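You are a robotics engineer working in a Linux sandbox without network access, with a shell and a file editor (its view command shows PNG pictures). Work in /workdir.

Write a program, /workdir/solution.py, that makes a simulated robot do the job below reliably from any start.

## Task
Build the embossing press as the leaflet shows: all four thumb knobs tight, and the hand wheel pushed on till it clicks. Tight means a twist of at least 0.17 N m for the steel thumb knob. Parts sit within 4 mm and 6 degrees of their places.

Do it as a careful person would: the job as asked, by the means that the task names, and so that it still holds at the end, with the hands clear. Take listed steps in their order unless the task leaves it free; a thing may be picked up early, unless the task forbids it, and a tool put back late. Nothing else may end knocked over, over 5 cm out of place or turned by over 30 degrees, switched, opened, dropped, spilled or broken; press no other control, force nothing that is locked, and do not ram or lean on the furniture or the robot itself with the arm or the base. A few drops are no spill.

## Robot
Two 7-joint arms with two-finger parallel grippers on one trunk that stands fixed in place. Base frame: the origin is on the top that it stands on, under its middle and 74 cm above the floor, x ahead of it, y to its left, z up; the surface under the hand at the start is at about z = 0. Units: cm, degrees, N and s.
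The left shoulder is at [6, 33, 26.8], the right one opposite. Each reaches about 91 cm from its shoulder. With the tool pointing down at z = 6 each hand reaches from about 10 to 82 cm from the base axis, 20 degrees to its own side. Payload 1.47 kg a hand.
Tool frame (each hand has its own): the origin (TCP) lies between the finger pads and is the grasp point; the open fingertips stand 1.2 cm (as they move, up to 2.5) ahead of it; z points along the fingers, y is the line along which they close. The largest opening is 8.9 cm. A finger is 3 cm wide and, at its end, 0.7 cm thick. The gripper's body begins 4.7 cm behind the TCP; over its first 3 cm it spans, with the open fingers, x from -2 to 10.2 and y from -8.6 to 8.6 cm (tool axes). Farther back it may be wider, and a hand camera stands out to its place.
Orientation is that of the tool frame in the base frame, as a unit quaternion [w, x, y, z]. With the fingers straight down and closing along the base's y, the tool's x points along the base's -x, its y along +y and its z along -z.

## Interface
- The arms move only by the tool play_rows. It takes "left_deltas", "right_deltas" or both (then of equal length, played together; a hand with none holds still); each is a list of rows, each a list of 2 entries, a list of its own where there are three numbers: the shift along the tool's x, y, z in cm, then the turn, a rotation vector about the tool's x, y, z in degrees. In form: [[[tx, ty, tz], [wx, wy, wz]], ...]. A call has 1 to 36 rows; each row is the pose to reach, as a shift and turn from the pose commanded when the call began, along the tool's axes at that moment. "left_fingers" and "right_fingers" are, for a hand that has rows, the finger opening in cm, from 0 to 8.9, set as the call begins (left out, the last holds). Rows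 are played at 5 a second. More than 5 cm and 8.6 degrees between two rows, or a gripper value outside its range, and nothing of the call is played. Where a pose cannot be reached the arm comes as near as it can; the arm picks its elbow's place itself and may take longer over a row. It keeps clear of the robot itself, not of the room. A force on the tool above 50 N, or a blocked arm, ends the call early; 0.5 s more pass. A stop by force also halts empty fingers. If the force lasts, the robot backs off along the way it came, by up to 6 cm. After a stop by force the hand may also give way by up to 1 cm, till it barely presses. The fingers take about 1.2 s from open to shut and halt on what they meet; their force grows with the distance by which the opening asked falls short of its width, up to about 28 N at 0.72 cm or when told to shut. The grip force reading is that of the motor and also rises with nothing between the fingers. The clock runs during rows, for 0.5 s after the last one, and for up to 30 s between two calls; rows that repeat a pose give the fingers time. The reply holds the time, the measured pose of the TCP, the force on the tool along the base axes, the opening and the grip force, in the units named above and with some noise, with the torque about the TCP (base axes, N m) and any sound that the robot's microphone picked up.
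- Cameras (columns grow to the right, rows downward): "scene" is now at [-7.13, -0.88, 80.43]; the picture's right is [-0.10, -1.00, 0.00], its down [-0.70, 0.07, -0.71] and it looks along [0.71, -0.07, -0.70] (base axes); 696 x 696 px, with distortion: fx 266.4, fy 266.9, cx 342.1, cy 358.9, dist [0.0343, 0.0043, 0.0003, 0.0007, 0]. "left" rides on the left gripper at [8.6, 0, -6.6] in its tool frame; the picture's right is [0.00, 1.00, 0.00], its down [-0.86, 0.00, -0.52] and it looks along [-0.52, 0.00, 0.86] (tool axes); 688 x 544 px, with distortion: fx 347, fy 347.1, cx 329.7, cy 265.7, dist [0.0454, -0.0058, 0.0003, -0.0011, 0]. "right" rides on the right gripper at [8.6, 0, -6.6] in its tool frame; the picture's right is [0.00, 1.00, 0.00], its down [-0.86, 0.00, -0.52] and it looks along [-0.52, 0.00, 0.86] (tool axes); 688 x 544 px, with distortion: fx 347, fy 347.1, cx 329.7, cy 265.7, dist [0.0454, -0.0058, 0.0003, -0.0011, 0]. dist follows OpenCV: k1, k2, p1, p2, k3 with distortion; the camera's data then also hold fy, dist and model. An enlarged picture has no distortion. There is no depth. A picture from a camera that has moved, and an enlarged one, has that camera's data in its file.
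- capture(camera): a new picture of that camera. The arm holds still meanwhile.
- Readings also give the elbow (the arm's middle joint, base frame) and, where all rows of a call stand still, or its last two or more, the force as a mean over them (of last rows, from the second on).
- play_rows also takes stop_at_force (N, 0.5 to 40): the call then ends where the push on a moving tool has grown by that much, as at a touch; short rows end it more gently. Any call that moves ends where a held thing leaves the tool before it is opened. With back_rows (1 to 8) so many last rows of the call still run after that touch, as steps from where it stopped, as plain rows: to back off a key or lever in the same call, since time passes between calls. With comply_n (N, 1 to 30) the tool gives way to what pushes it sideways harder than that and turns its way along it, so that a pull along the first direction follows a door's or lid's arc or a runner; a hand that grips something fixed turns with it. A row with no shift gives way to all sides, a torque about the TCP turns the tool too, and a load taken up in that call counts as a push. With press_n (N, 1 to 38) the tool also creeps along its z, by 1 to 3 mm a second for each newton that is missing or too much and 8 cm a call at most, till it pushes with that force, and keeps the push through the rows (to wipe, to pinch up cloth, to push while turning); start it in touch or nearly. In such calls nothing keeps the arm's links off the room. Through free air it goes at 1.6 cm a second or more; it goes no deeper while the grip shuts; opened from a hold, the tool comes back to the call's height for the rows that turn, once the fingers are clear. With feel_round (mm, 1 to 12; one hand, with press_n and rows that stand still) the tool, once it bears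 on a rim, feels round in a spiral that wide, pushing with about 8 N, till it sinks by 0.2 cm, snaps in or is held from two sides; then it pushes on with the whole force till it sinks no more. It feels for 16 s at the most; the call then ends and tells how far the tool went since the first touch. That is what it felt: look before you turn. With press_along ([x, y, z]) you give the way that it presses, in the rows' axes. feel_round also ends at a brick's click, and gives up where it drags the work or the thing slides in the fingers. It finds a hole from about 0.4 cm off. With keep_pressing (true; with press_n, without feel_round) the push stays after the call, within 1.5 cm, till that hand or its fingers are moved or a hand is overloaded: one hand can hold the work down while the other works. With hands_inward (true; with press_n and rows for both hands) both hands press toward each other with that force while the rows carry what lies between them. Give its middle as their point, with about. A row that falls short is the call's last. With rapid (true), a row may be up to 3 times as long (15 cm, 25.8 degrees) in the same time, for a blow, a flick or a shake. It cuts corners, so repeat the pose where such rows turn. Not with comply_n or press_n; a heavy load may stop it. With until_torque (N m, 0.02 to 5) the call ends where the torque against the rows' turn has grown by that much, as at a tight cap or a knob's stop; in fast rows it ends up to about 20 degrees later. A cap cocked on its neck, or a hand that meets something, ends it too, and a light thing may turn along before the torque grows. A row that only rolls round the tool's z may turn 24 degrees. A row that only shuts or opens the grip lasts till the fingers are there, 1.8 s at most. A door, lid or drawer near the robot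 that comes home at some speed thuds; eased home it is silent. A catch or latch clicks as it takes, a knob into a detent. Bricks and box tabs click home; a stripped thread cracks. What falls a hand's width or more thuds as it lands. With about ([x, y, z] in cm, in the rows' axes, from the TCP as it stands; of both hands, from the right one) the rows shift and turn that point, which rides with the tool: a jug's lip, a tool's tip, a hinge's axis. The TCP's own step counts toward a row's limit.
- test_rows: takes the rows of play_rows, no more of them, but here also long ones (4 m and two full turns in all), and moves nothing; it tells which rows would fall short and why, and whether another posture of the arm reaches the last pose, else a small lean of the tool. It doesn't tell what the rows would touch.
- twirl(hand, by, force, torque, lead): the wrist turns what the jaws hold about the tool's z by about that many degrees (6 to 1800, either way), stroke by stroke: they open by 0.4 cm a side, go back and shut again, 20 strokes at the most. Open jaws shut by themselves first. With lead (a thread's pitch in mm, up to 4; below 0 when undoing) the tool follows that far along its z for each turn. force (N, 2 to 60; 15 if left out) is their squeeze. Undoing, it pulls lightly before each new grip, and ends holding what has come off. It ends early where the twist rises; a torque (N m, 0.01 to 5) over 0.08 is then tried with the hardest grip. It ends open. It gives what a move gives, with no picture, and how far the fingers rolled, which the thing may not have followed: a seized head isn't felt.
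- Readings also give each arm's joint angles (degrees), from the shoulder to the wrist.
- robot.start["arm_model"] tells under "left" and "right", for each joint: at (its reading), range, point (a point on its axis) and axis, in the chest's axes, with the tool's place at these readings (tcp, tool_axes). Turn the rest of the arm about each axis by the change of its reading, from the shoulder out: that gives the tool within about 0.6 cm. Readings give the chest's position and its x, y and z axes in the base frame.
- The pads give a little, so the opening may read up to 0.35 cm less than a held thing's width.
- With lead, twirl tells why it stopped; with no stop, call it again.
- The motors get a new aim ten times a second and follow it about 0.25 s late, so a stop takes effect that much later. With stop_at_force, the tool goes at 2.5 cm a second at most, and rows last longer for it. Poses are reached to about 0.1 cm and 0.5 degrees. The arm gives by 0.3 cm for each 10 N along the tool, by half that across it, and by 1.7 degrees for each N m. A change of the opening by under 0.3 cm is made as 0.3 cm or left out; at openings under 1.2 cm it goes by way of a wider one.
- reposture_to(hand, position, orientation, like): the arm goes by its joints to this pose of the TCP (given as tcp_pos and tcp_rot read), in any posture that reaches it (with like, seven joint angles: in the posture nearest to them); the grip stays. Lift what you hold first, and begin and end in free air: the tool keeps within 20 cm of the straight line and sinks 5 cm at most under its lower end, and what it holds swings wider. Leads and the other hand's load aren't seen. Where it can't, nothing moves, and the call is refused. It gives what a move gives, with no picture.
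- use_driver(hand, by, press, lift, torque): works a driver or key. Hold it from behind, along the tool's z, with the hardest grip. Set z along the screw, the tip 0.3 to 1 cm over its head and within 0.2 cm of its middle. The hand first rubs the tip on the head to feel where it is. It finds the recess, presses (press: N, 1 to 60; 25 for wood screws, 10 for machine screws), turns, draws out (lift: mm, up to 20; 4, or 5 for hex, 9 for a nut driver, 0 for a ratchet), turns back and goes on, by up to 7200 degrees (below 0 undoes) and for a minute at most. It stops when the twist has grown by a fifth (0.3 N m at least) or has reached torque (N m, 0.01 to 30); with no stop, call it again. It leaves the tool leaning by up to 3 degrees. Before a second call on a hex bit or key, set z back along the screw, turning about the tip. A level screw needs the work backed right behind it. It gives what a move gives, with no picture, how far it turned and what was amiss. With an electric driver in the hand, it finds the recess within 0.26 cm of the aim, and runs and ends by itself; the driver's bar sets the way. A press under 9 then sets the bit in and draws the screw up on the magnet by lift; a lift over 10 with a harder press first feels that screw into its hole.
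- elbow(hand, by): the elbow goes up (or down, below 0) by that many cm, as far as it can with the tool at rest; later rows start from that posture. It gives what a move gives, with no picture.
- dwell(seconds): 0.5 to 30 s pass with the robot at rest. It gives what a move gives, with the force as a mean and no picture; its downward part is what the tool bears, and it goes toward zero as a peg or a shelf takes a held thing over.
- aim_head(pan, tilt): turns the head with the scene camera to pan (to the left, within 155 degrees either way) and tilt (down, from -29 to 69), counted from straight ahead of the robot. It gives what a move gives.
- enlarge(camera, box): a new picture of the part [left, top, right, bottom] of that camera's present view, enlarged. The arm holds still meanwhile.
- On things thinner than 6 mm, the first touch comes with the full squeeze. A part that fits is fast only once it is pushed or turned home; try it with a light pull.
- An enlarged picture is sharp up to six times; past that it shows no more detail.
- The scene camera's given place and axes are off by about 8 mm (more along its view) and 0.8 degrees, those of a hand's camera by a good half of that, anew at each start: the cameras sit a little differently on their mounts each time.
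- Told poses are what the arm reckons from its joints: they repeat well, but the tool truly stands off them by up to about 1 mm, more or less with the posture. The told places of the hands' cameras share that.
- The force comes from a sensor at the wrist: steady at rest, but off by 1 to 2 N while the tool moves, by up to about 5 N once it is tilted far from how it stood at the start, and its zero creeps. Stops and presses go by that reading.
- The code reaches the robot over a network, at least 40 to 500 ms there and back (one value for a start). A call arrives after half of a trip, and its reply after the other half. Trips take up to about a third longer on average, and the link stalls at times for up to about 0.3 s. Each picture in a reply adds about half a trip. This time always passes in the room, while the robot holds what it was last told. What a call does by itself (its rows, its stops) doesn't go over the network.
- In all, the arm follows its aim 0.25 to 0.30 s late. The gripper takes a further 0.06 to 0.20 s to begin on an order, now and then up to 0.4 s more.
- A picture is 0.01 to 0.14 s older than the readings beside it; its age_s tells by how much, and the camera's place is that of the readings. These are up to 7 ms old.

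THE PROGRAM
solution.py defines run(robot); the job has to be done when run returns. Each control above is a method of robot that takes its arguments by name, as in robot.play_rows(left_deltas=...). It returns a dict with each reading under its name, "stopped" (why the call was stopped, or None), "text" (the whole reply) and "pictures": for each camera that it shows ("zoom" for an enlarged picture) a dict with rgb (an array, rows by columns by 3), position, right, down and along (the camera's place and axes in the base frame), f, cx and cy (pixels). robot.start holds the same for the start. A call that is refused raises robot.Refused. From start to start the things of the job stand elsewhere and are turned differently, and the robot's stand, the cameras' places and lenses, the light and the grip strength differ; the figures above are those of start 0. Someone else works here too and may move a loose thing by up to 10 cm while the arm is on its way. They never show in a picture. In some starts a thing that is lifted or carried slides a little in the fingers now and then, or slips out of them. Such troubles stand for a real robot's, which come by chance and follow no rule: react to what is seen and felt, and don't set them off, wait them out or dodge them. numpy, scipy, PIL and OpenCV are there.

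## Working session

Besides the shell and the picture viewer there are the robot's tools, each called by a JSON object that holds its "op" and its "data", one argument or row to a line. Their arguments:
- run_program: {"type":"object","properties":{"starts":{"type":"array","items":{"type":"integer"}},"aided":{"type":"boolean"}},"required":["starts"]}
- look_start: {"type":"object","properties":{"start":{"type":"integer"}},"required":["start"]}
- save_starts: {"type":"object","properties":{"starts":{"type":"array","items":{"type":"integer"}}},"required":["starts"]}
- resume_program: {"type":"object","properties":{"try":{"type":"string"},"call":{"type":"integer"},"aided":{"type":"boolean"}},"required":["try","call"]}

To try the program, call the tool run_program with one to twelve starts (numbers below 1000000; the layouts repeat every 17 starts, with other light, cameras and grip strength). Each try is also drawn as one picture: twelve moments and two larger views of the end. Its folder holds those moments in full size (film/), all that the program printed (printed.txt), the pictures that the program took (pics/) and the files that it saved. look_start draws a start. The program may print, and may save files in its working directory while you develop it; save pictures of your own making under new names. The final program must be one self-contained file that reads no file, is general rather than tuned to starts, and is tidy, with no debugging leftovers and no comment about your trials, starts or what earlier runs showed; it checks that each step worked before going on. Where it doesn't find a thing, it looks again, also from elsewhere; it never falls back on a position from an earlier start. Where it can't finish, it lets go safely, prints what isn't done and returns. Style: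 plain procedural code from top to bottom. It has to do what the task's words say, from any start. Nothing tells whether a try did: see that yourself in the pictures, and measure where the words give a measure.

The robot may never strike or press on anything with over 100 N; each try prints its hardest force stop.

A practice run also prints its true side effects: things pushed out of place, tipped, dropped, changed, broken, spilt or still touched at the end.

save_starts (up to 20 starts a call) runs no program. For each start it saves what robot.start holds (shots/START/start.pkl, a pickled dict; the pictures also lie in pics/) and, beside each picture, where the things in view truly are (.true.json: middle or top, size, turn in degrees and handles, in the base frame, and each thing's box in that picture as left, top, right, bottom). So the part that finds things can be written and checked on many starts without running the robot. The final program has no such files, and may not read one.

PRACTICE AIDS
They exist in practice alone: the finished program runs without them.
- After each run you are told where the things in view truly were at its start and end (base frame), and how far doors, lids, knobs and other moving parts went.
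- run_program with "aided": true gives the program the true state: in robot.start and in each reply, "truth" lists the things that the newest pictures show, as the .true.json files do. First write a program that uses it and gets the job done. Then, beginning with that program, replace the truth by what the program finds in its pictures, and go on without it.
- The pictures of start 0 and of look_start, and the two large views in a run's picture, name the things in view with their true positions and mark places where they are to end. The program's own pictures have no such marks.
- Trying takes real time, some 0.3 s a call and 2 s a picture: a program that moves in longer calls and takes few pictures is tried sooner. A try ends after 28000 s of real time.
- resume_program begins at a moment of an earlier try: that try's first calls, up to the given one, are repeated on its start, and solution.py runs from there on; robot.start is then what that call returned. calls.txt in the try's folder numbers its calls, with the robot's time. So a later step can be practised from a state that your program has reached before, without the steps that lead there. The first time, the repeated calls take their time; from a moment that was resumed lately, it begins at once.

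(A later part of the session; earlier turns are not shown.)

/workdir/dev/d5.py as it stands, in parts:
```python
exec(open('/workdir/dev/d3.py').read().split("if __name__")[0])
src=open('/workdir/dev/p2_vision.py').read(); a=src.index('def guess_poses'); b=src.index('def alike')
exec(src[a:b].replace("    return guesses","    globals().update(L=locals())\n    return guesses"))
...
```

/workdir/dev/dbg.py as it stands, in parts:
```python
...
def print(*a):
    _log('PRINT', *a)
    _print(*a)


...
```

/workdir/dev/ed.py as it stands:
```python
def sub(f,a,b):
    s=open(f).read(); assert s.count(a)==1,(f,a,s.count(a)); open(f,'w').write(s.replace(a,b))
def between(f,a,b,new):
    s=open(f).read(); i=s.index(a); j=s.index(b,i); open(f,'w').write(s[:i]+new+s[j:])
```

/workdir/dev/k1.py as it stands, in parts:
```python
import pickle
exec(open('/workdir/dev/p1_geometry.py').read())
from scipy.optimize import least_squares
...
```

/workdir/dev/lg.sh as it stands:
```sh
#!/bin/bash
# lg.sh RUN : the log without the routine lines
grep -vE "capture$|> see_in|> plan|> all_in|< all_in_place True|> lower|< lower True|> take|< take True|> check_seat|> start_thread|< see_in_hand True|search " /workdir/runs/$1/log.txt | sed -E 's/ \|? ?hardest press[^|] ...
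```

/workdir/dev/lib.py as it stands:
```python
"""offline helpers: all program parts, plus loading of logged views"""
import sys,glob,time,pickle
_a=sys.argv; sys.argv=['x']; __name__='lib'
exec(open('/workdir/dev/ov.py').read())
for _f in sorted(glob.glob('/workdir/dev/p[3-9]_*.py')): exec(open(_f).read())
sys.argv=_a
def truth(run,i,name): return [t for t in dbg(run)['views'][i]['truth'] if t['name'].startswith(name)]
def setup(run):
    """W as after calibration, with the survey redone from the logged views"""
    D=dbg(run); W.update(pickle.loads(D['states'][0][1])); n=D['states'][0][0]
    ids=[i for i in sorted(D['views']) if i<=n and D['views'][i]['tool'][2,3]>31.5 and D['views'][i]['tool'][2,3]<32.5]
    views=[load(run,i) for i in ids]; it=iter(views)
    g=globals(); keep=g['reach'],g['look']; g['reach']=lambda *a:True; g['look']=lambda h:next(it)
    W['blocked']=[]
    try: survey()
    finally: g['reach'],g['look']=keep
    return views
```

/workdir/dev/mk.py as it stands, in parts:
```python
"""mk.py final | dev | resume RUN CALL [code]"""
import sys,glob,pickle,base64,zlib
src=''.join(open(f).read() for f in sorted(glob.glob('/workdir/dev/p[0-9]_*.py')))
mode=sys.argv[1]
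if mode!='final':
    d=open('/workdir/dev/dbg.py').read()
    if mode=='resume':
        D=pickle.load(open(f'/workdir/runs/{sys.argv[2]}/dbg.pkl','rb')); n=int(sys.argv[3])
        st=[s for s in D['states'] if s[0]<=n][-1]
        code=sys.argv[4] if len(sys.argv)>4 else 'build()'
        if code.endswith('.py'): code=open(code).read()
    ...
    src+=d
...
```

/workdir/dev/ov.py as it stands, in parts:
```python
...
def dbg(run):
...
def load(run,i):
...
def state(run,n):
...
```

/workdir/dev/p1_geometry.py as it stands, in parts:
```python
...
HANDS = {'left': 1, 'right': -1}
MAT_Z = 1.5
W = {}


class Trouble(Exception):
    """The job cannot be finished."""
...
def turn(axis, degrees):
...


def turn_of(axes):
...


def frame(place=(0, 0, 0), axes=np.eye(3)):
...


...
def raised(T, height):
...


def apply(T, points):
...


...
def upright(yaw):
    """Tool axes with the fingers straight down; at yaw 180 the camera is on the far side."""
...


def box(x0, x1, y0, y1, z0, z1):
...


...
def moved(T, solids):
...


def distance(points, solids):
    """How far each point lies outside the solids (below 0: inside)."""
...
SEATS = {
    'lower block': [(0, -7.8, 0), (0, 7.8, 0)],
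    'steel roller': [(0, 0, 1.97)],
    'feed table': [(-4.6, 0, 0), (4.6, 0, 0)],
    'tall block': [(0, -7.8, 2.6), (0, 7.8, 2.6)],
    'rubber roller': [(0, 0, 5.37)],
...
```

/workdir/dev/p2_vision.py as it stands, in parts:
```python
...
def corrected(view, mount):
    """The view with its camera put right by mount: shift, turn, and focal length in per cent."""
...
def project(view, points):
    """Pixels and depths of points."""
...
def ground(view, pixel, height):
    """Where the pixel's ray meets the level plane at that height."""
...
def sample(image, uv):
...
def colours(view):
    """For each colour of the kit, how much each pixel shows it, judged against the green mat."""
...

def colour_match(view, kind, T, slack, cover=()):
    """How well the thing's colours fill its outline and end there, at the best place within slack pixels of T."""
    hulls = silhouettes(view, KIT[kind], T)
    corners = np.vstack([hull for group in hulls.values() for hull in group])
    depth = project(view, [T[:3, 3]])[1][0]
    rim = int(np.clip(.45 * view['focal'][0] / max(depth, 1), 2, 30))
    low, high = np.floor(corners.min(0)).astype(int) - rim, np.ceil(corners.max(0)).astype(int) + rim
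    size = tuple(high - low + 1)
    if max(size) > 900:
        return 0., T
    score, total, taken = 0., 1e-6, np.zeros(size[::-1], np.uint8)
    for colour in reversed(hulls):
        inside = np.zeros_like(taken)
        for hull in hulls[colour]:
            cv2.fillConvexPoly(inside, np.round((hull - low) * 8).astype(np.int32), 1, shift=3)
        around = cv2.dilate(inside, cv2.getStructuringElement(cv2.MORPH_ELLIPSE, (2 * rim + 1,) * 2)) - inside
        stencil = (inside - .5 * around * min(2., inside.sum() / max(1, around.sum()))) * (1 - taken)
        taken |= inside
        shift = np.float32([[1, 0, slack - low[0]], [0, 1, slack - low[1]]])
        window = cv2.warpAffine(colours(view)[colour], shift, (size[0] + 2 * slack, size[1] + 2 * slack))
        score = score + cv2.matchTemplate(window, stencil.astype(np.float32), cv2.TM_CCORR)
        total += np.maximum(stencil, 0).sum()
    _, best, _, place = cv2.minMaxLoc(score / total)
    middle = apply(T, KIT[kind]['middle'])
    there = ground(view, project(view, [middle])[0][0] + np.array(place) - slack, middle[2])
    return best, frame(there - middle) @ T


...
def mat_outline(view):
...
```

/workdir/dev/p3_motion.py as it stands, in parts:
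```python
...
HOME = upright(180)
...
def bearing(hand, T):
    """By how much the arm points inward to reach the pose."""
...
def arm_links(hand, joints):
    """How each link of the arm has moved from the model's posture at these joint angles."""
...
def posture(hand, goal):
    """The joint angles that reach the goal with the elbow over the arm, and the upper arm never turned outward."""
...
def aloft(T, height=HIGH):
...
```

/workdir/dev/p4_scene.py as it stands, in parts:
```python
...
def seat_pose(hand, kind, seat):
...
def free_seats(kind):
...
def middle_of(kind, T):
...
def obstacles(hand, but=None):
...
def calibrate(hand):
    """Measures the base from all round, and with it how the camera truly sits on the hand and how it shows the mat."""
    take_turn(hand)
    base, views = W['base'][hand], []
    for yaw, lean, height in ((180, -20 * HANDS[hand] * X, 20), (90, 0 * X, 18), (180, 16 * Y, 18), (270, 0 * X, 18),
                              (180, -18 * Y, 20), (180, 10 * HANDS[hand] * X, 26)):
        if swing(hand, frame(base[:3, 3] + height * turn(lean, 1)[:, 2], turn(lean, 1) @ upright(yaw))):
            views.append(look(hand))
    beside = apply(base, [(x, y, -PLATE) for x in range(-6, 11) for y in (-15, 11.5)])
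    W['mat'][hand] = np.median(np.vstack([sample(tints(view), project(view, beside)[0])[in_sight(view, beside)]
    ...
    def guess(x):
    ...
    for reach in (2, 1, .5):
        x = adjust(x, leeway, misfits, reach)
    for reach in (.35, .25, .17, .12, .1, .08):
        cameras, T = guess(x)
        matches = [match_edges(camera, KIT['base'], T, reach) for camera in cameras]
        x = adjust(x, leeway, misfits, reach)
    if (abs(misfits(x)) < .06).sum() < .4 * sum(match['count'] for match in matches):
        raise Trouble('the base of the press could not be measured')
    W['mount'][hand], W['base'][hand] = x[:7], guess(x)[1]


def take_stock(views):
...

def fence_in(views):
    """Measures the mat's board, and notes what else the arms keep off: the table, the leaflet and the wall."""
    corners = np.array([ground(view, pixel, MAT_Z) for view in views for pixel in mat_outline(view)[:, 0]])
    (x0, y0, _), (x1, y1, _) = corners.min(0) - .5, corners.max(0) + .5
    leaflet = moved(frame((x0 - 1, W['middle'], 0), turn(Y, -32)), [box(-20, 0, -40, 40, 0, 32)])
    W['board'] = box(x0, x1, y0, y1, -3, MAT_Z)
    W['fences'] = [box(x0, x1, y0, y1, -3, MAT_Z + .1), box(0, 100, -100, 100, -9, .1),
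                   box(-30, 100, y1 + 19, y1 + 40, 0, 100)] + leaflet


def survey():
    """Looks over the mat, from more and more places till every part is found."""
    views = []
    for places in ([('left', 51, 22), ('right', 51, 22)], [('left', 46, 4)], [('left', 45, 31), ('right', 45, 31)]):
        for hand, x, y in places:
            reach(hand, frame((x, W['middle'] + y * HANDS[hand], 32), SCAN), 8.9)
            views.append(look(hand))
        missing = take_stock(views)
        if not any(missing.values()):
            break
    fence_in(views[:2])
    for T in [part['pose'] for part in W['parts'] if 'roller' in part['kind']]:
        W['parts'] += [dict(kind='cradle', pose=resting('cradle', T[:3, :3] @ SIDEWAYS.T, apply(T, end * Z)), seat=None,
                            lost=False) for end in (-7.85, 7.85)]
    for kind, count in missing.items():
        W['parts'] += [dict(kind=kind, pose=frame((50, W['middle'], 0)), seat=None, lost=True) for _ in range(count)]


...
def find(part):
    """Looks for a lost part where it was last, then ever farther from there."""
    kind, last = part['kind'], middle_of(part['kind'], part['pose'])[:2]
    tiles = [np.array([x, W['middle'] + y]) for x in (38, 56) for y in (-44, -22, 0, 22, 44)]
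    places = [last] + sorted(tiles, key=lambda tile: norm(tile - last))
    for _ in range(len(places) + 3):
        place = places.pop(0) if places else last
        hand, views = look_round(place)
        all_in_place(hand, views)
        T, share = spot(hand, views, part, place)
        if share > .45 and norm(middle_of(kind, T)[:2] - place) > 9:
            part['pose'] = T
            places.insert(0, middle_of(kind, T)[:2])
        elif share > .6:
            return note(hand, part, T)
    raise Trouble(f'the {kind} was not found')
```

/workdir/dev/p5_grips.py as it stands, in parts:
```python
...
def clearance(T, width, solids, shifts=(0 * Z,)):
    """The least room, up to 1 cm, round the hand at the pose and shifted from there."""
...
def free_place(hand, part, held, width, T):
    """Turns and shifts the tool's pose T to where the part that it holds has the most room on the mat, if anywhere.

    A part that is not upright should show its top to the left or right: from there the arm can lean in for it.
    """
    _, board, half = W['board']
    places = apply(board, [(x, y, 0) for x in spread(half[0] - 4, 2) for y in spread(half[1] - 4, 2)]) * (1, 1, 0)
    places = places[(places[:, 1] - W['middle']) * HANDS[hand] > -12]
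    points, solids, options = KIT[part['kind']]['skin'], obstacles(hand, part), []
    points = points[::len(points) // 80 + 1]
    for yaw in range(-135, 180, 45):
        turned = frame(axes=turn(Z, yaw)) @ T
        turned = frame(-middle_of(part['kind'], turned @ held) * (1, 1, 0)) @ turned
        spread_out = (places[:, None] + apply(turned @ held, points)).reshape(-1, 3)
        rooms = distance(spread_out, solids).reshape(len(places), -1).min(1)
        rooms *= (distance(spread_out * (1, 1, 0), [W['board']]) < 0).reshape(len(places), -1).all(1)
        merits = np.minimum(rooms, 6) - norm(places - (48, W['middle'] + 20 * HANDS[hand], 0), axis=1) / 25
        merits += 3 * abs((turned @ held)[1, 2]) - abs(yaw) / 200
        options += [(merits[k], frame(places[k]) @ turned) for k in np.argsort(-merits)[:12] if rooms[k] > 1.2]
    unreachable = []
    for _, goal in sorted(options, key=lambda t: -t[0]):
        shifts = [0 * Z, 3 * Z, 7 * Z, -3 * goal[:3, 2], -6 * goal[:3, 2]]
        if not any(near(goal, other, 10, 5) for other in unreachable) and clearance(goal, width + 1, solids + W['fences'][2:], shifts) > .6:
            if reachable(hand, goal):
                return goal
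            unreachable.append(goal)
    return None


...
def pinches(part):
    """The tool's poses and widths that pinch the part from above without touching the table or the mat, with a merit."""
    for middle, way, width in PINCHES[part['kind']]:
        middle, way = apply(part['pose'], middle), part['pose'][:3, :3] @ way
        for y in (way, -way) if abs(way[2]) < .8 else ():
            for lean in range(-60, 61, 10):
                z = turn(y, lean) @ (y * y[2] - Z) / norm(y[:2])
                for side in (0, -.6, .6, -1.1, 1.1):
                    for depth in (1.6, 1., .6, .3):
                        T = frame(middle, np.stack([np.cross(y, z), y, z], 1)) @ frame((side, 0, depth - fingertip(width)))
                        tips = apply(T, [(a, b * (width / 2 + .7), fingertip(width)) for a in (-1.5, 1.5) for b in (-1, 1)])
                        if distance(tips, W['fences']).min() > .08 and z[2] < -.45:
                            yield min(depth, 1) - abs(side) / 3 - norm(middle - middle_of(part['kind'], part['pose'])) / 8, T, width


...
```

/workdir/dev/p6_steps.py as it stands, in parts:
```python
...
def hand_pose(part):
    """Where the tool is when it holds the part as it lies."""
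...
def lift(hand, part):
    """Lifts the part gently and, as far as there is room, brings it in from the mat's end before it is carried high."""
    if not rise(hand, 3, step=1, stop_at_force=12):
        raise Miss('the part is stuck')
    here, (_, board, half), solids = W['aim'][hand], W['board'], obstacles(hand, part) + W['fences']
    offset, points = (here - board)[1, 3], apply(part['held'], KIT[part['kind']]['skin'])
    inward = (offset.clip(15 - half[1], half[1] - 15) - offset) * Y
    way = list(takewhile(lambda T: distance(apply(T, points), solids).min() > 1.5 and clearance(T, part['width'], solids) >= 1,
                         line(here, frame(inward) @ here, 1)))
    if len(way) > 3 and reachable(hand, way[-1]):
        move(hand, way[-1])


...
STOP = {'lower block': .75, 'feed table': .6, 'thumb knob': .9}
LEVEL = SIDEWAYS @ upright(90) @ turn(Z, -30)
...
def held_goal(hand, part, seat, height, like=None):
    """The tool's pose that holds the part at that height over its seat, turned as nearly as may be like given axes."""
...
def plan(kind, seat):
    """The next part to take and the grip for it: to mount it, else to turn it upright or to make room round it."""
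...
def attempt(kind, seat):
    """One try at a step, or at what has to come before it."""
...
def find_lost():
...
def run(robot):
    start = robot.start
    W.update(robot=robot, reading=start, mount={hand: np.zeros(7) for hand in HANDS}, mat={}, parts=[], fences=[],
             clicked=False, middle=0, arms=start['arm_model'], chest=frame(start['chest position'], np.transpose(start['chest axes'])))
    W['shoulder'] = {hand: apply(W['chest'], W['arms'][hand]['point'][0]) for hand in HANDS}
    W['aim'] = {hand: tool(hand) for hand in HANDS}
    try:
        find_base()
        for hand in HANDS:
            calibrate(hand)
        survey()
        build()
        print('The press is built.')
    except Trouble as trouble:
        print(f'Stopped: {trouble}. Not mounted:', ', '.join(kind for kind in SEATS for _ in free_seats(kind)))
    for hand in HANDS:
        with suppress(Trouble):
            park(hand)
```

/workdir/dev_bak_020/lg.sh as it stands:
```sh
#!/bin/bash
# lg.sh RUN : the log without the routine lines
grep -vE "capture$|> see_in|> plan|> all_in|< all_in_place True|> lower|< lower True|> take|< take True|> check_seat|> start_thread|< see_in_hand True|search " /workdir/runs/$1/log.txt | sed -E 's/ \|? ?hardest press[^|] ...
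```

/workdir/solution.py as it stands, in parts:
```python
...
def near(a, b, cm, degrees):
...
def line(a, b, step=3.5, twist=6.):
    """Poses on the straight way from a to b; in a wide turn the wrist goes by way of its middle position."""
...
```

```bash
cd /workdir/dev; cp -r /workdir/dev /workdir/dev_bak_024; cat > l3.py <<'E'
import sys
exec(open('/workdir/dev/lib.py').read())
def leaflet_plane(views, x0):
    page = np.mgrid[:1, -24:24:.8, 3:20:.8].reshape(3, -1).T
    greys = [view['image'].mean(2) for view in views]
    prints = [(cv2.GaussianBlur(grey, (0, 0), 2) - cv2.GaussianBlur(grey, (0, 0), 6)).clip(-8, 8) for grey in greys]
    prints = [np.pad(p[1:-1, 1:-1], 1) for p in prints]
    def agreement(T):
        values = np.array([sample(image, project(view, apply(T, page))[0]) for view, image in zip(views, prints)])
        return (values.sum(0) ** 2 - (values ** 2).sum(0)).mean()
    C=[(agreement(frame((x0 - behind, W['middle'], 0), turn(Z, yaw) @ turn(Y, -30))),x0-behind,yaw) for behind in np.arange(1,7,.3) for yaw in range(-8,9)]
    C.sort(reverse=True); far=[c for c in C if abs(c[1]-C[0][1])>1.3 or abs(c[2]-C[0][2])>5]
    return np.round(C[0],1),np.round(far[0],1)
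for run in sys.argv[1:]:
    D=dbg(run); state(run,10**6); n=D['states'][0][0]
    ids=[i for i in sorted(D['views']) if i<n and D['views'][i]['tool'][2,3]<31.5]
    V=[load(run,i) for i in ids]
    V=[corrected(v,W['mount'][v['hand']]) for v in V]
    x0=W['board'][1][0,3]-W['board'][2][0]; t=time.process_time()
    print(run,len(V),*leaflet_plane(V,x0),'|',*leaflet_plane(V[6:],x0),round(time.process_time()-t,1))
E
timeout 550 python3 l3.py 024_start103 024_start101 024_start106 024_start110 024_start111 024_start114 024_start117 024_start112 024_start113 024_start115 024_start116 024_start118 021_start100 021_start102 021_start104 021_start105 021_start107 021_start108 021_start109 2>&1 | tail -20
```

```text
024_start103 12 [422.4  27.   -3. ] [377.2  25.5  -6. ] | [163.8  26.7  -5. ] [136.   26.7   1. ] 1.1
024_start101 12 [929.   26.7  -1. ] [764.8  27.   -7. ] | [221.8  26.7  -2. ] [173.4  26.7   4. ] 0.9
024_start106 12 [443.3  28.4   6. ] [436.8  28.1  -1. ] | [140.6  28.1   1. ] [131.7  28.7   7. ] 1.0
024_start110 12 [474.3  26.4  -4. ] [444.3  26.7   2. ] | [151.2  26.4  -4. ] [136.7  26.7   2. ] 1.0
024_start111 12 [825.6  28.6  -5. ] [665.4  28.3   1. ] | [215.9  28.6  -6. ] [181.8  28.3   0. ] 1.0
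024_start114 12 [499.7  28.   -2. ] [426.3  29.2  -8. ] | [156.8  28.9  -3. ] [137.9  28.3   3. ] 1.0
024_start117 12 [393.4  27.8   1. ] [301.8  28.4   8. ] | [255.3  27.5   4. ] [196.7  27.2  -2. ] 1.0
024_start112 12 [526.9  28.3   1. ] [428.4  28.3   8. ] | [175.4  28.3   3. ] [139.2  28.   -3. ] 1.0
024_start113 12 [620.9  27.4  -2. ] [560.3  27.1   4. ] | [195.2  27.4  -1. ] [150.1  27.1   5. ] 1.0
024_start115 12 [486.5  27.2   2. ] [411.2  27.2   8. ] | [240.8  27.2   3. ] [165.2  27.5  -3. ] 1.0
024_start116 12 [382.9  27.3   1. ] [330.2  27.   -5. ] | [175.8  27.    0. ] [142.3  26.7  -6. ] 1.1
024_start118 12 [821.4  26.4  -1. ] [699.8  27.3  -7. ] | [181.1  27.3  -4. ] [156.6  26.7   2. ] 1.0
021_start100 12 [766.2  27.7   3. ] [636.1  27.7  -3. ] | [256.8  27.7   3. ] [185.1  27.4  -3. ] 1.0
021_start102 12 [324.4  28.3  -2. ] [261.5  27.7  -8. ] | [171.7  28.   -3. ] [141.9  27.7   3. ] 1.0
021_start104 12 [568.5  27.2   3. ] [455.7  27.8  -3. ] | [237.   27.5   5. ] [215.   27.8  -1. ] 1.1
021_start105 12 [590.4  28.6   1. ] [468.7  29.2  -5. ] | [175.2  28.9   2. ] [149.1  29.5  -4. ] 1.0
021_start107 12 [484.5  26.1  -4. ] [460.6  25.8   2. ] | [181.   26.1   1. ] [163.8  26.1  -5. ] 1.0
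021_start108 12 [475.3  28.8  -1. ] [380.5  27.9   5. ] | [229.7  28.8   0. ] [167.6  28.2  -6. ] 1.1
021_start109 12 [553.   27.5   4. ] [470.5  27.8  -2. ] | [244.   27.5   3. ] [185.9  27.8  -3. ] 1.1
```

```bash
cd /workdir/dev; cat > l3.py <<'E'
import sys
exec(open('/workdir/dev/lib.py').read())
def leaflet_plane(views, x0):
    page = np.mgrid[:1, -24:24:.5, 3:20:.5].reshape(3, -1).T
    greys = [view['image'].mean(2) for view in views]
    prints = [np.pad((grey - cv2.GaussianBlur(grey, (0, 0), S)).clip(-C, C)[1:-1, 1:-1], 1) for grey in greys]
    def agreement(T):
        values = np.array([sample(image, project(view, apply(T, page))[0]) for view, image in zip(views, prints)])
        return (values.sum(0) ** 2 - (values ** 2).sum(0)).mean()
    Q=[(agreement(frame((x0 - behind, W['middle'], 0), turn(Z, yaw) @ turn(Y, -30))),x0-behind,yaw) for behind in np.arange(1,6,.2) for yaw in range(-7,8)]
    Q.sort(reverse=True); far=[c for c in Q if abs(c[1]-Q[0][1])>.9 or abs(c[2]-Q[0][2])>3]
    return np.round(Q[0],1),np.round(far[0][0]/Q[0][0],2)
for run in sys.argv[1:]:
    D=dbg(run); state(run,10**6); n=D['states'][0][0]
    ids=[i for i in sorted(D['views']) if i<n and D['views'][i]['tool'][2,3]<32.5]
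    V=[load(run,i) for i in ids]
    V=[corrected(v,W['mount'][v['hand']]) for v in V]
    x0=W['board'][1][0,3]-W['board'][2][0]; t=time.process_time(); out=[]
    for S,C in ((2,2),(3,4)): out+=[*leaflet_plane(V[:12],x0),'|']
    out+=[*leaflet_plane(V[12:],x0),'|']
    print(run,len(V),*out,round(time.process_time()-t,1))
E
timeout 550 python3 l3.py 024_start103 024_start101 024_start106 024_start110 024_start111 024_start114 024_start117 024_start112 024_start113  021_start102 021_start104 021_start107  2>&1 | tail -20
```

```text
/workdir/dev/l3.py:12: RuntimeWarning: invalid value encountered in scalar divide
  return np.round(Q[0],1),np.round(far[0][0]/Q[0][0],2)
024_start103 13 [21.1 26.3 -4. ] 0.68 | [92.9 26.1 -4. ] 0.75 | [ 0.  29.7  7. ] nan | 2.9
024_start101 13 [35.4 26.7 -2. ] 0.79 | [188.7  26.7  -2. ] 0.8 | [ 0.  29.7  7. ] nan | 3.0
024_start106 13 [22.3 28.3  4. ] 0.71 | [94.  28.3  4. ] 0.78 | [ 0.  29.9  7. ] nan | 3.0
024_start110 13 [37.5 26.5 -2. ] 0.78 | [171.5  26.5  -2. ] 0.82 | [ 0.  29.7  7. ] nan | 2.9
024_start111 13 [22.9 28.2 -4. ] 0.78 | [117.5  28.2  -4. ] 0.83 | [ 0.  29.8  7. ] nan | 3.1
024_start114 13 [29.4 28.2 -3. ] 0.81 | [140.6  28.2  -3. ] 0.87 | [ 0.  29.8  7. ] nan | 3.1
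024_start117 13 [46.6 27.5  3. ] 0.7 | [217.9  27.5   3. ] 0.76 | [ 0.  29.9  7. ] nan | 3.1
024_start112 13 [30.7 28.   3. ] 0.74 | [144.9  28.    3. ] 0.83 | [ 0.  29.8  7. ] nan | 3.2
024_start113 13 [34.4 27.  -1. ] 0.68 | [155.2  27.   -1. ] 0.78 | [ 0.  29.8  7. ] nan | 3.0
021_start102 13 [23.1 27.8 -3. ] 0.84 | [102.3  27.8  -3. ] 0.83 | [ 0.  29.8  7. ] nan | 3.2
021_start104 13 [34.2 27.5  2. ] 0.87 | [176.3  27.5   2. ] 0.87 | [ 0.  29.9  7. ] nan | 3.2
021_start107 13 [28.8 26.1 -1. ] 0.85 | [149.   26.1  -1. ] 0.89 | [ 0.  29.7  7. ] nan | 3.1
```

```bash
cd /workdir/dev; cat > e5.py <<'E'
exec(open('ed.py').read())
sub('p4_scene.py','''    """Measures the base from all round, and with it how the camera truly sits on the hand and how it shows the mat."""''',
'''    """Measures the base from all round, and with it the hand's camera: its true place and its colours. Gives the views."""''')
sub('p4_scene.py','''    W['mount'][hand], W['base'][hand] = x[:7], guess(x)[1]
''','''    W['mount'][hand], W['base'][hand] = x[:7], guess(x)[1]
    return guess(x)[0]
''')
between('p4_scene.py','def fence_in(views):','def survey():','''def leaflet_plane(views, edge):
    """The frame of the leaflet that leans behind the mat's edge: in its true plane all the views show the same print."""
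    page, greys = np.mgrid[:1, -24:24:.5, 3:20:.5].reshape(3, -1).T, [view['image'].mean(2) for view in views]
    prints = [np.pad((grey - cv2.GaussianBlur(grey, (0, 0), 2)).clip(-2, 2)[1:-1, 1:-1], 1) for grey in greys]

    def agreement(T):
        values = np.array([sample(image, project(view, apply(T, page))[0]) for view, image in zip(views, prints)])
        return (values.sum(0) ** 2 - (values ** 2).sum(0)).mean()

    return max((frame((edge - behind, W['middle'], 0), turn(Z, yaw) @ turn(Y, -30))
                for behind in np.arange(1, 6, .2) for yaw in range(-7, 8)), key=agreement)


def fence_in(wide_views, close_views):
    """Measures the mat's board, and notes what else the arms keep off: the table, the wall and the leaflet."""
    corners = np.array([ground(view, pixel, MAT_Z) for view in wide_views for pixel in mat_outline(view)[:, 0]])
    (x0, y0, _), (x1, y1, _) = corners.min(0) - .5, corners.max(0) + .5
    leaflet = moved(leaflet_plane(close_views, x0), [box(-20, .45, -38, 38, 0, 30)])
    W['board'] = box(x0, x1, y0, y1, -3, MAT_Z)
    W['fences'] = [box(x0, x1, y0, y1, -3, MAT_Z + .1), box(0, 100, -100, 100, -9, .1),
                   box(-30, 100, y1 + 19, y1 + 40, 0, 100)] + leaflet


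''')
sub('p4_scene.py','def survey():','def survey(close_views):')
sub('p4_scene.py','fence_in(views[:2])','fence_in(views[:2], close_views)')
sub('p6_steps.py','''        for hand in HANDS:
            calibrate(hand)
        survey()
''','''        survey(calibrate('left') + calibrate('right'))
''')
sub('lib.py','try: survey()','try: survey([corrected(v,W["mount"][v["hand"]]) for v in [load(run,i) for i in sorted(D["views"]) if i<n and D["views"][i]["tool"][2,3]<31.5]])')
E
cat ed.py; python3 e5.py; grep -n "def survey" -A3 p4_scene.py; cat n1.py n5.py | head -60
```

```text
def sub(f,a,b):
    s=open(f).read(); assert s.count(a)==1,(f,a,s.count(a)); open(f,'w').write(s.replace(a,b))
def between(f,a,b,new):
    s=open(f).read(); i=s.index(a); j=s.index(b,i); open(f,'w').write(s[:i]+new+s[j:])
124:def survey(close_views):
125-    """Looks over the mat, from more and more places till every part is found."""
126-    views = []
127-    for places in ([('left', 51, 22), ('right', 51, 22)], [('left', 46, 4)], [('left', 45, 31), ('right', 45, 31)]):
exec(open('/workdir/dev/lib.py').read())
for run in sys.argv[1:]:
    vs=setup(run); _,b,h=W['board']
    print(run,len(vs),'middle',round(W['middle'],1),'board',(b[:3,3]-h-(0,W['middle'],0))[:2],(b[:3,3]+h-(0,W['middle'],0))[:2],sum(p['lost'] for p in W['parts']),flush=True)
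    if run[-2:] not in ('17','22','26'): continue
    for kind,seats in SEATS.items():
        for seat in seats:
            t=time.time(); part,grip,ok=plan(kind,seat); t=time.time()-t; part.update(grip); hand=part['hand']; T=hand_pose(part)
            W['aim'][hand]=T
            like=LEVEL if kind=='hand wheel' else upright(min(330, 310 - HANDS[hand] * bearing(hand, seat_pose(hand, 'thumb knob', seat) @ frame(axes=HOME)))) if kind=='thumb knob' else HOME+.3*T[:3,:3]
            G=held_goal(hand,part,seat,STOP.get(kind,0),like)
            print(f"  {kind:15} {ok} {hand:5} rel {turn_of(T[:3,:3]@HOME.T).round()} wide {part['wide']:.1f} room {room_for(T,part['width'],part['wide'],obstacles('left')+W['fences']):.2f} j {posture(hand,T).round()} seat: rel {turn_of(G[:3,:3]@HOME.T).round()} clear {clearance(G,part['loose'],obstacles(hand,part)+W['fences']):.2f} j {posture(hand,G).round()} {t:.1f}s")
            part['seat']=seat
exec(open('/workdir/dev/lib.py').read())
for run in sys.argv[1:]:
    W.clear(); vs=setup(run)
    for kind,seats in SEATS.items():
        for seat in seats:
            part,grip,ok=plan(kind,seat); part.update(grip); hand=part['hand']; T=hand_pose(part)
            W['aim'][hand]=raised(T,3); rise=lambda *a,**k:True; got=[]
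            move=lambda h,G:got.append(G[:3,3]-W['aim'][h][:3,3])
            t=time.time(); lift(hand,part)
            print(kind,ok,hand,(T[:3,3]-(0,W['middle'],0)).round(1),turn_of(T[:3,:3]@HOME.T).round(),got,round(time.time()-t,2))
            part['seat']=seat
```

```bash
cd /workdir/dev; cat > n6.py <<'E'
exec(open('/workdir/dev/lib.py').read())
def margin(hand,T):
    joints=posture(hand,T)
    elbow, wrist = (apply(arm_links(hand, joints)[k], W['arms'][hand]['point'][k]) for k in (3, 5))
    return (distance(np.linspace(elbow, wrist), W['fences'][3:]) - np.linspace(10, 7)).min()
for run in sys.argv[1:]:
    W.clear(); state(run,60); old=W['fences'][3]; vs=setup(run); new=W['fences'][3]; keep=pickle.dumps(dict(W)); res=[]
    for F in (old,new):
        W.update(pickle.loads(keep)); W['fences'][3]=F; out=[]; m=[]
        if any(p['lost'] for p in W['parts']): print('lost',[p['kind'] for p in W['parts'] if p['lost']])
        for kind,seats in SEATS.items():
            for seat in seats:
                part,grip,ok=plan(kind,seat); part.update(grip); hand=part['hand']; T=hand_pose(part); W['aim'][hand]=T
                like=LEVEL if kind=='hand wheel' else upright(min(330, 310 - HANDS[hand] * bearing(hand, seat_pose(hand, 'thumb knob', seat) @ frame(axes=HOME)))) if kind=='thumb knob' else HOME+.3*T[:3,:3]
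                G=held_goal(hand,part,seat,STOP.get(kind,0),like)
                out.append((kind,ok,hand,tuple(turn_of(T[:3,:3]@HOME.T).round()),part['wide'],round(clearance(G,part['loose'],obstacles(hand,part)+W['fences']),2)))
                m.append(min(margin(hand,T),margin(hand,aloft(T)),margin(hand,raised(G,12*(kind=='hand wheel')))))
                part['seat']=seat
        res.append((out,round(min(m),1)))
    print(run,round(W['middle']),'arm margin',res[0][1],res[1][1],'differ',[(a,b) for a,b in zip(res[0][0],res[1][0]) if a!=b],flush=True)
E
(timeout 560 python3 n6.py 024_start103 024_start101 024_start106 024_start110 024_start111 024_start114 > /tmp/a1.txt 2>&1 & timeout 560 python3 n6.py 024_start117 024_start112 024_start113 021_start102 021_start104 021_start108 > /tmp/a2.txt 2>&1; wait); cut -c1-400 /tmp/a1.txt /tmp/a2.txt
```

```text
024_start103 -7 arm margin 6.7 7.3 differ []
024_start101 3 arm margin 6.2 6.7 differ []
024_start106 -7 arm margin 6.6 5.4 differ []
024_start110 -7 arm margin 6.7 7.6 differ []
024_start111 13 arm margin 5.9 5.0 differ []
024_start114 13 arm margin 5.9 5.8 differ []
024_start117 -7 arm margin 6.6 5.8 differ []
024_start112 -7 arm margin 6.6 5.8 differ []
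024_start113 3 arm margin 6.2 7.3 differ []
021_start102 3 arm margin 6.2 6.6 differ []
021_start104 2 arm margin 6.2 6.1 differ []
021_start108 3 arm margin 6.2 6.1 differ []
```

```bash
cd /workdir/dev; cat > x_103.py <<'E'
W['fences'][3] = moved(frame((26.3, W['middle'], 0), turn(Z, -4) @ turn(Y, -30)), [box(-20, .45, -38, 38, 0, 30)])[0]
find_lost()
for _ in range(7):
    if len(free_seats('feed table')) == 2:
        attempt('feed table', (-4.6, 0, 0))
        find_lost()
    elif free_seats('feed table'):
        attempt('feed table', free_seats('feed table')[0])
        find_lost()
print(free_seats('feed table'))
E
python3 mk.py resume 024_start103 177 x_103.py; sed -n 174,180p /workdir/runs/024_start103/calls.txt | cut -c1-150
```

```text
state of call 177
1902 lines
174 347.4 s play_rows
175 349.5 s play_rows
176 351.4 s play_rows
177 353.4 s play_rows
178 356.4 s reposture_to
179 358.8 s play_rows
180 359.1 s capture
```

{"op": "resume_program", "data": {
  "try": "024_start103",
  "call": 177,
  "aided": true
}}

```text
start 103: the program ran to its end; ended at 619 s after 110 calls; force stops 0; side effects: none; picture: runs/025_start103/film.png
truly, at the start (base frame, cm): lower bearing block middle [55.0, -26.5, 2.8], turned 90.0 degrees; tall bearing block middle [55.0, -32.5, 3.2], turned 90.0 degrees; pressure block middle [55.0, -38.5, 2.1], turned 90.0 degrees; feed table middle [57.0, -15.5, 3.7], turned 90.0 degrees; lower bearing block middle [55.0, 10.5, 2.8], turned 90.0 degrees; tall bearing block middle [55.0, 16.5, 3.2], turned 90.0 degrees; pressure block middle [55.0, 22.5, 2.1], turned 90.0 degrees; feed table middle [57.0, -0.5, 3.7], turned 90.0 degrees; steel roller middle [44.1, -35.2, 3.9], turned 180.0 degrees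; rubber roller middle [37.1, -34.4, 3.9], turned 180.0 degrees; press bridge middle [36.0, 15.5, 3.2], turned 90.0 degrees; gear guard middle [55.0, -44.5, 5.5], turned 90.0 degrees; steel thumb knob middle [45.5, 8.5, 2.4], turned 90.0 degrees; steel thumb knob middle [45.5, 14.1, 2.4], turned 90.0 degrees; steel thumb knob middle [45.5, 19.7, 2.4], turned 90.0 degrees; steel thumb knob middle [45.5, 25.3, 2.4], turned 90.0 degrees
truly, at the end (base frame, cm): lower bearing block middle [41.5, -14.6, 4.0], turned 90.0 degrees; tall bearing block middle [55.0, -32.5, 3.2], turned 90.0 degrees; pressure block middle [55.0, -38.5, 2.1], turned 90.0 degrees; feed table middle [36.9, -6.8, 4.9], turned 90.0 degrees; lower bearing block middle [41.6, 1.0, 4.0], turned 90.0 degrees; tall bearing block middle [55.0, 16.5, 3.2], turned 90.0 degrees; pressure block middle [55.0, 22.5, 2.1], turned 90.0 degrees; feed table middle [46.0, -6.8, 4.9], turned -90.0 degrees; steel roller middle [41.5, -7.5, 4.7], turned 180.0 degrees; rubber roller middle [37.1, -34.3, 3.9], turned 180.0 degrees; press bridge middle [36.0, 15.5, 3.2], turned 90.0 degrees; gear guard middle [55.0, -44.5, 5.5], turned 90.0 degrees; steel thumb knob middle [45.5, 8.5, 2.4], turned 90.0 degrees; steel thumb knob middle [45.5, 14.1, 2.4], turned 90.0 degrees; steel thumb knob middle [45.5, 19.7, 2.4], turned 90.0 degrees; steel thumb knob middle [45.5, 25.3, 2.4], turned 90.0 degrees
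[]
calls 287 real 355 cpu 79
```

```bash
cd /workdir/dev; W=170 ./sm.sh 025_start103 | head -30; grep -c leant /workdir/runs/025_start103/log.txt; awk 'length>125 {print FILENAME":"FNR": "length}' p[1-6]_*.py
```

```text
== 025_start103 calls 287 real 355 cpu 79   #286 t618
> find feed table STATE 177
 spot [180, 182, 184, 186, 188] feed table share 0.62 [27.07 -6.12 5.32] r[5.91 159.18 -1.06] cpu 37
< find seat None [27.07 -6.12 5.32] r[5.91 159.18 -1.06] tilt 159 err[-0.15 0.02 0.26] tilt 156
 < plan feed table mount=False left w8 wide 8.9 tilt 10 held [-0.61 0. -0.49] r[-47.68 -0. -173.57] cpu 46
 > set_down feed table
 < set_down None lost True seat None
> find feed table STATE 204
 spot [208, 210, 212, 214, 216] feed table share 0.82 [55.43 11.23 2.59] r[47.3 -47.49 80.49] cpu 63
< find seat None [55.43 11.23 2.44] r[47.3 -47.49 80.49] tilt 61 err[-0.07 0.11 0.01] tilt 60
 < plan feed table mount=False right w0.6 wide 2.0 tilt 60 held [0.06 -5.5 6.27] r[-179.99 -0. 1.42] cpu 72
 > set_down feed table
 < set_down None lost True seat None
> find feed table STATE 255
 spot [259, 261, 263, 265, 267] feed table share 0.90 [57.23 -18.95 1.55] r[0.01 -0.33 179.66] cpu 78
< find seat None [57.24 -18.96 1.5] r[0. 0. 179.66] tilt 0 err[0.14 -0.06 -0.] tilt 0
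PRINT []
0
p5_grips.py:157: 140
p5_grips.py:185: 132
p6_steps.py:50: 127
p6_steps.py:353: 135
```

```bash
cd /workdir/dev; cat > e6.py <<'E'
exec(open('ed.py').read())
sub('p4_scene.py','''    """Looks for a lost part where it was last, then ever farther from there."""''',
'''    """Looks for a lost part where it was last, then ever farther from there, then, asking less, where it was last."""''')
sub('p4_scene.py','        elif share > .6:\n','        elif share > (.6 if places else .5):\n')
sub('p5_grips.py','''    unreachable = []
    for _, goal in sorted(options, key=lambda t: -t[0]):
        shifts = [0 * Z, 3 * Z, 7 * Z, -3 * goal[:3, 2], -6 * goal[:3, 2]]
        if not any(near(goal, other, 10, 5) for other in unreachable) and clearance(goal, width + 1, solids + W['fences'][2:], shifts) > .6:
''','''    unreachable, solids = [], solids + W['fences'][2:]
    for _, goal in sorted(options, key=lambda t: -t[0]):
        shifts = [0 * Z, 3 * Z, 7 * Z, -3 * goal[:3, 2], -6 * goal[:3, 2]]
        if not any(near(goal, other, 10, 5) for other in unreachable) and clearance(goal, width + 1, solids, shifts) > .6:
''')
sub('p5_grips.py','''        middle, way = apply(part['pose'], middle), part['pose'][:3, :3] @ way
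''','''        middle, way = apply(part['pose'], middle), part['pose'][:3, :3] @ way
        off_centre = norm(middle - middle_of(part['kind'], part['pose']))
''')
sub('p5_grips.py',"abs(side) / 3 - norm(middle - middle_of(part['kind'], part['pose'])) / 8, T, width","abs(side) / 3 - off_centre / 8, T, width")
sub('p6_steps.py','''    way = list(takewhile(lambda T: distance(apply(T, points), solids).min() > 1.5 and clearance(T, part['width'], solids) >= 1,
                         line(here, frame(inward) @ here, 1)))
''','''
    def free(T):
        return distance(apply(T, points), solids).min() > 1.5 and clearance(T, part['width'], solids) >= 1

    way = list(takewhile(free, line(here, frame(inward) @ here, 1)))
''')
sub('p6_steps.py','''    W.update(robot=robot, reading=start, mount={hand: np.zeros(7) for hand in HANDS}, mat={}, parts=[], fences=[],
             clicked=False, middle=0, arms=start['arm_model'], chest=frame(start['chest position'], np.transpose(start['chest axes'])))
''','''    W.update(robot=robot, reading=start, arms=start['arm_model'], mat={}, parts=[], fences=[], clicked=False, middle=0)
    W['mount'] = {hand: np.zeros(7) for hand in HANDS}
    W['chest'] = frame(start['chest position'], np.transpose(start['chest axes']))
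''')
sub('p1_geometry.py','''MAT_Z = 1.5
W = {}
''','''MAT_Z = 1.5

# What is known of the world: the last readings, the cameras' corrections, the base, the parts and the fences.
W = {}
''')
E
python3 e6.py; awk 'length>124 {print FILENAME":"FNR": "length}' p[1-6]_*.py; python3 mk.py final; python3 -m pyflakes ../solution.py 2>&1 | head; python3 - <<'E'
import ast,re
s=open('/workdir/solution.py').read(); t=ast.parse(s)
for n in t.body:
    names=[n.name] if isinstance(n,(ast.FunctionDef,ast.ClassDef)) else [x.id for a in getattr(n,'targets',[]) for x in ast.walk(a) if isinstance(x,ast.Name)]
    for nm in names:
        if len(re.findall(r'\b'+nm+r'\b',s))<2: print('unused',nm)
for f in ast.walk(t):
    if isinstance(f,ast.FunctionDef):
        used={x.id for x in ast.walk(f) if isinstance(x,ast.Name) and isinstance(x.ctx,ast.Load)}
        st={x.id for x in ast.walk(f) if isinstance(x,ast.Name) and isinstance(x.ctx,ast.Store)}|{a.arg for a in f.args.args}
        if st-used-{'_'}: print(f.name,st-used-{'_'})
E
```

```text
1731 lines
python3.13: No module named pyflakes
unused run
colour_match {'cover'}
```

```bash
cd /workdir/dev; grep -n "colour_match(" p*.py | cut -c1-140; python3 - <<'E'
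exec(open('ed.py').read())
sub('p2_vision.py','def colour_match(view, kind, T, slack, cover=()):','def colour_match(view, kind, T, slack):')
E
python3 mk.py dev x_tight.py
```

```text
p2_vision.py:153:def colour_match(view, kind, T, slack, cover=()):
p2_vision.py:227:        tries = [colour_match(view, kind, resting(kind, turn(Z, yaw) @ model['stand'], place, floor), slack)
p2_vision.py:233:                found.append((share * colour_match(view, kind, T, 2)[0], T))
p4_scene.py:72:        start = colour_match(view, 'base', base, 45)[1]
1933 lines
```

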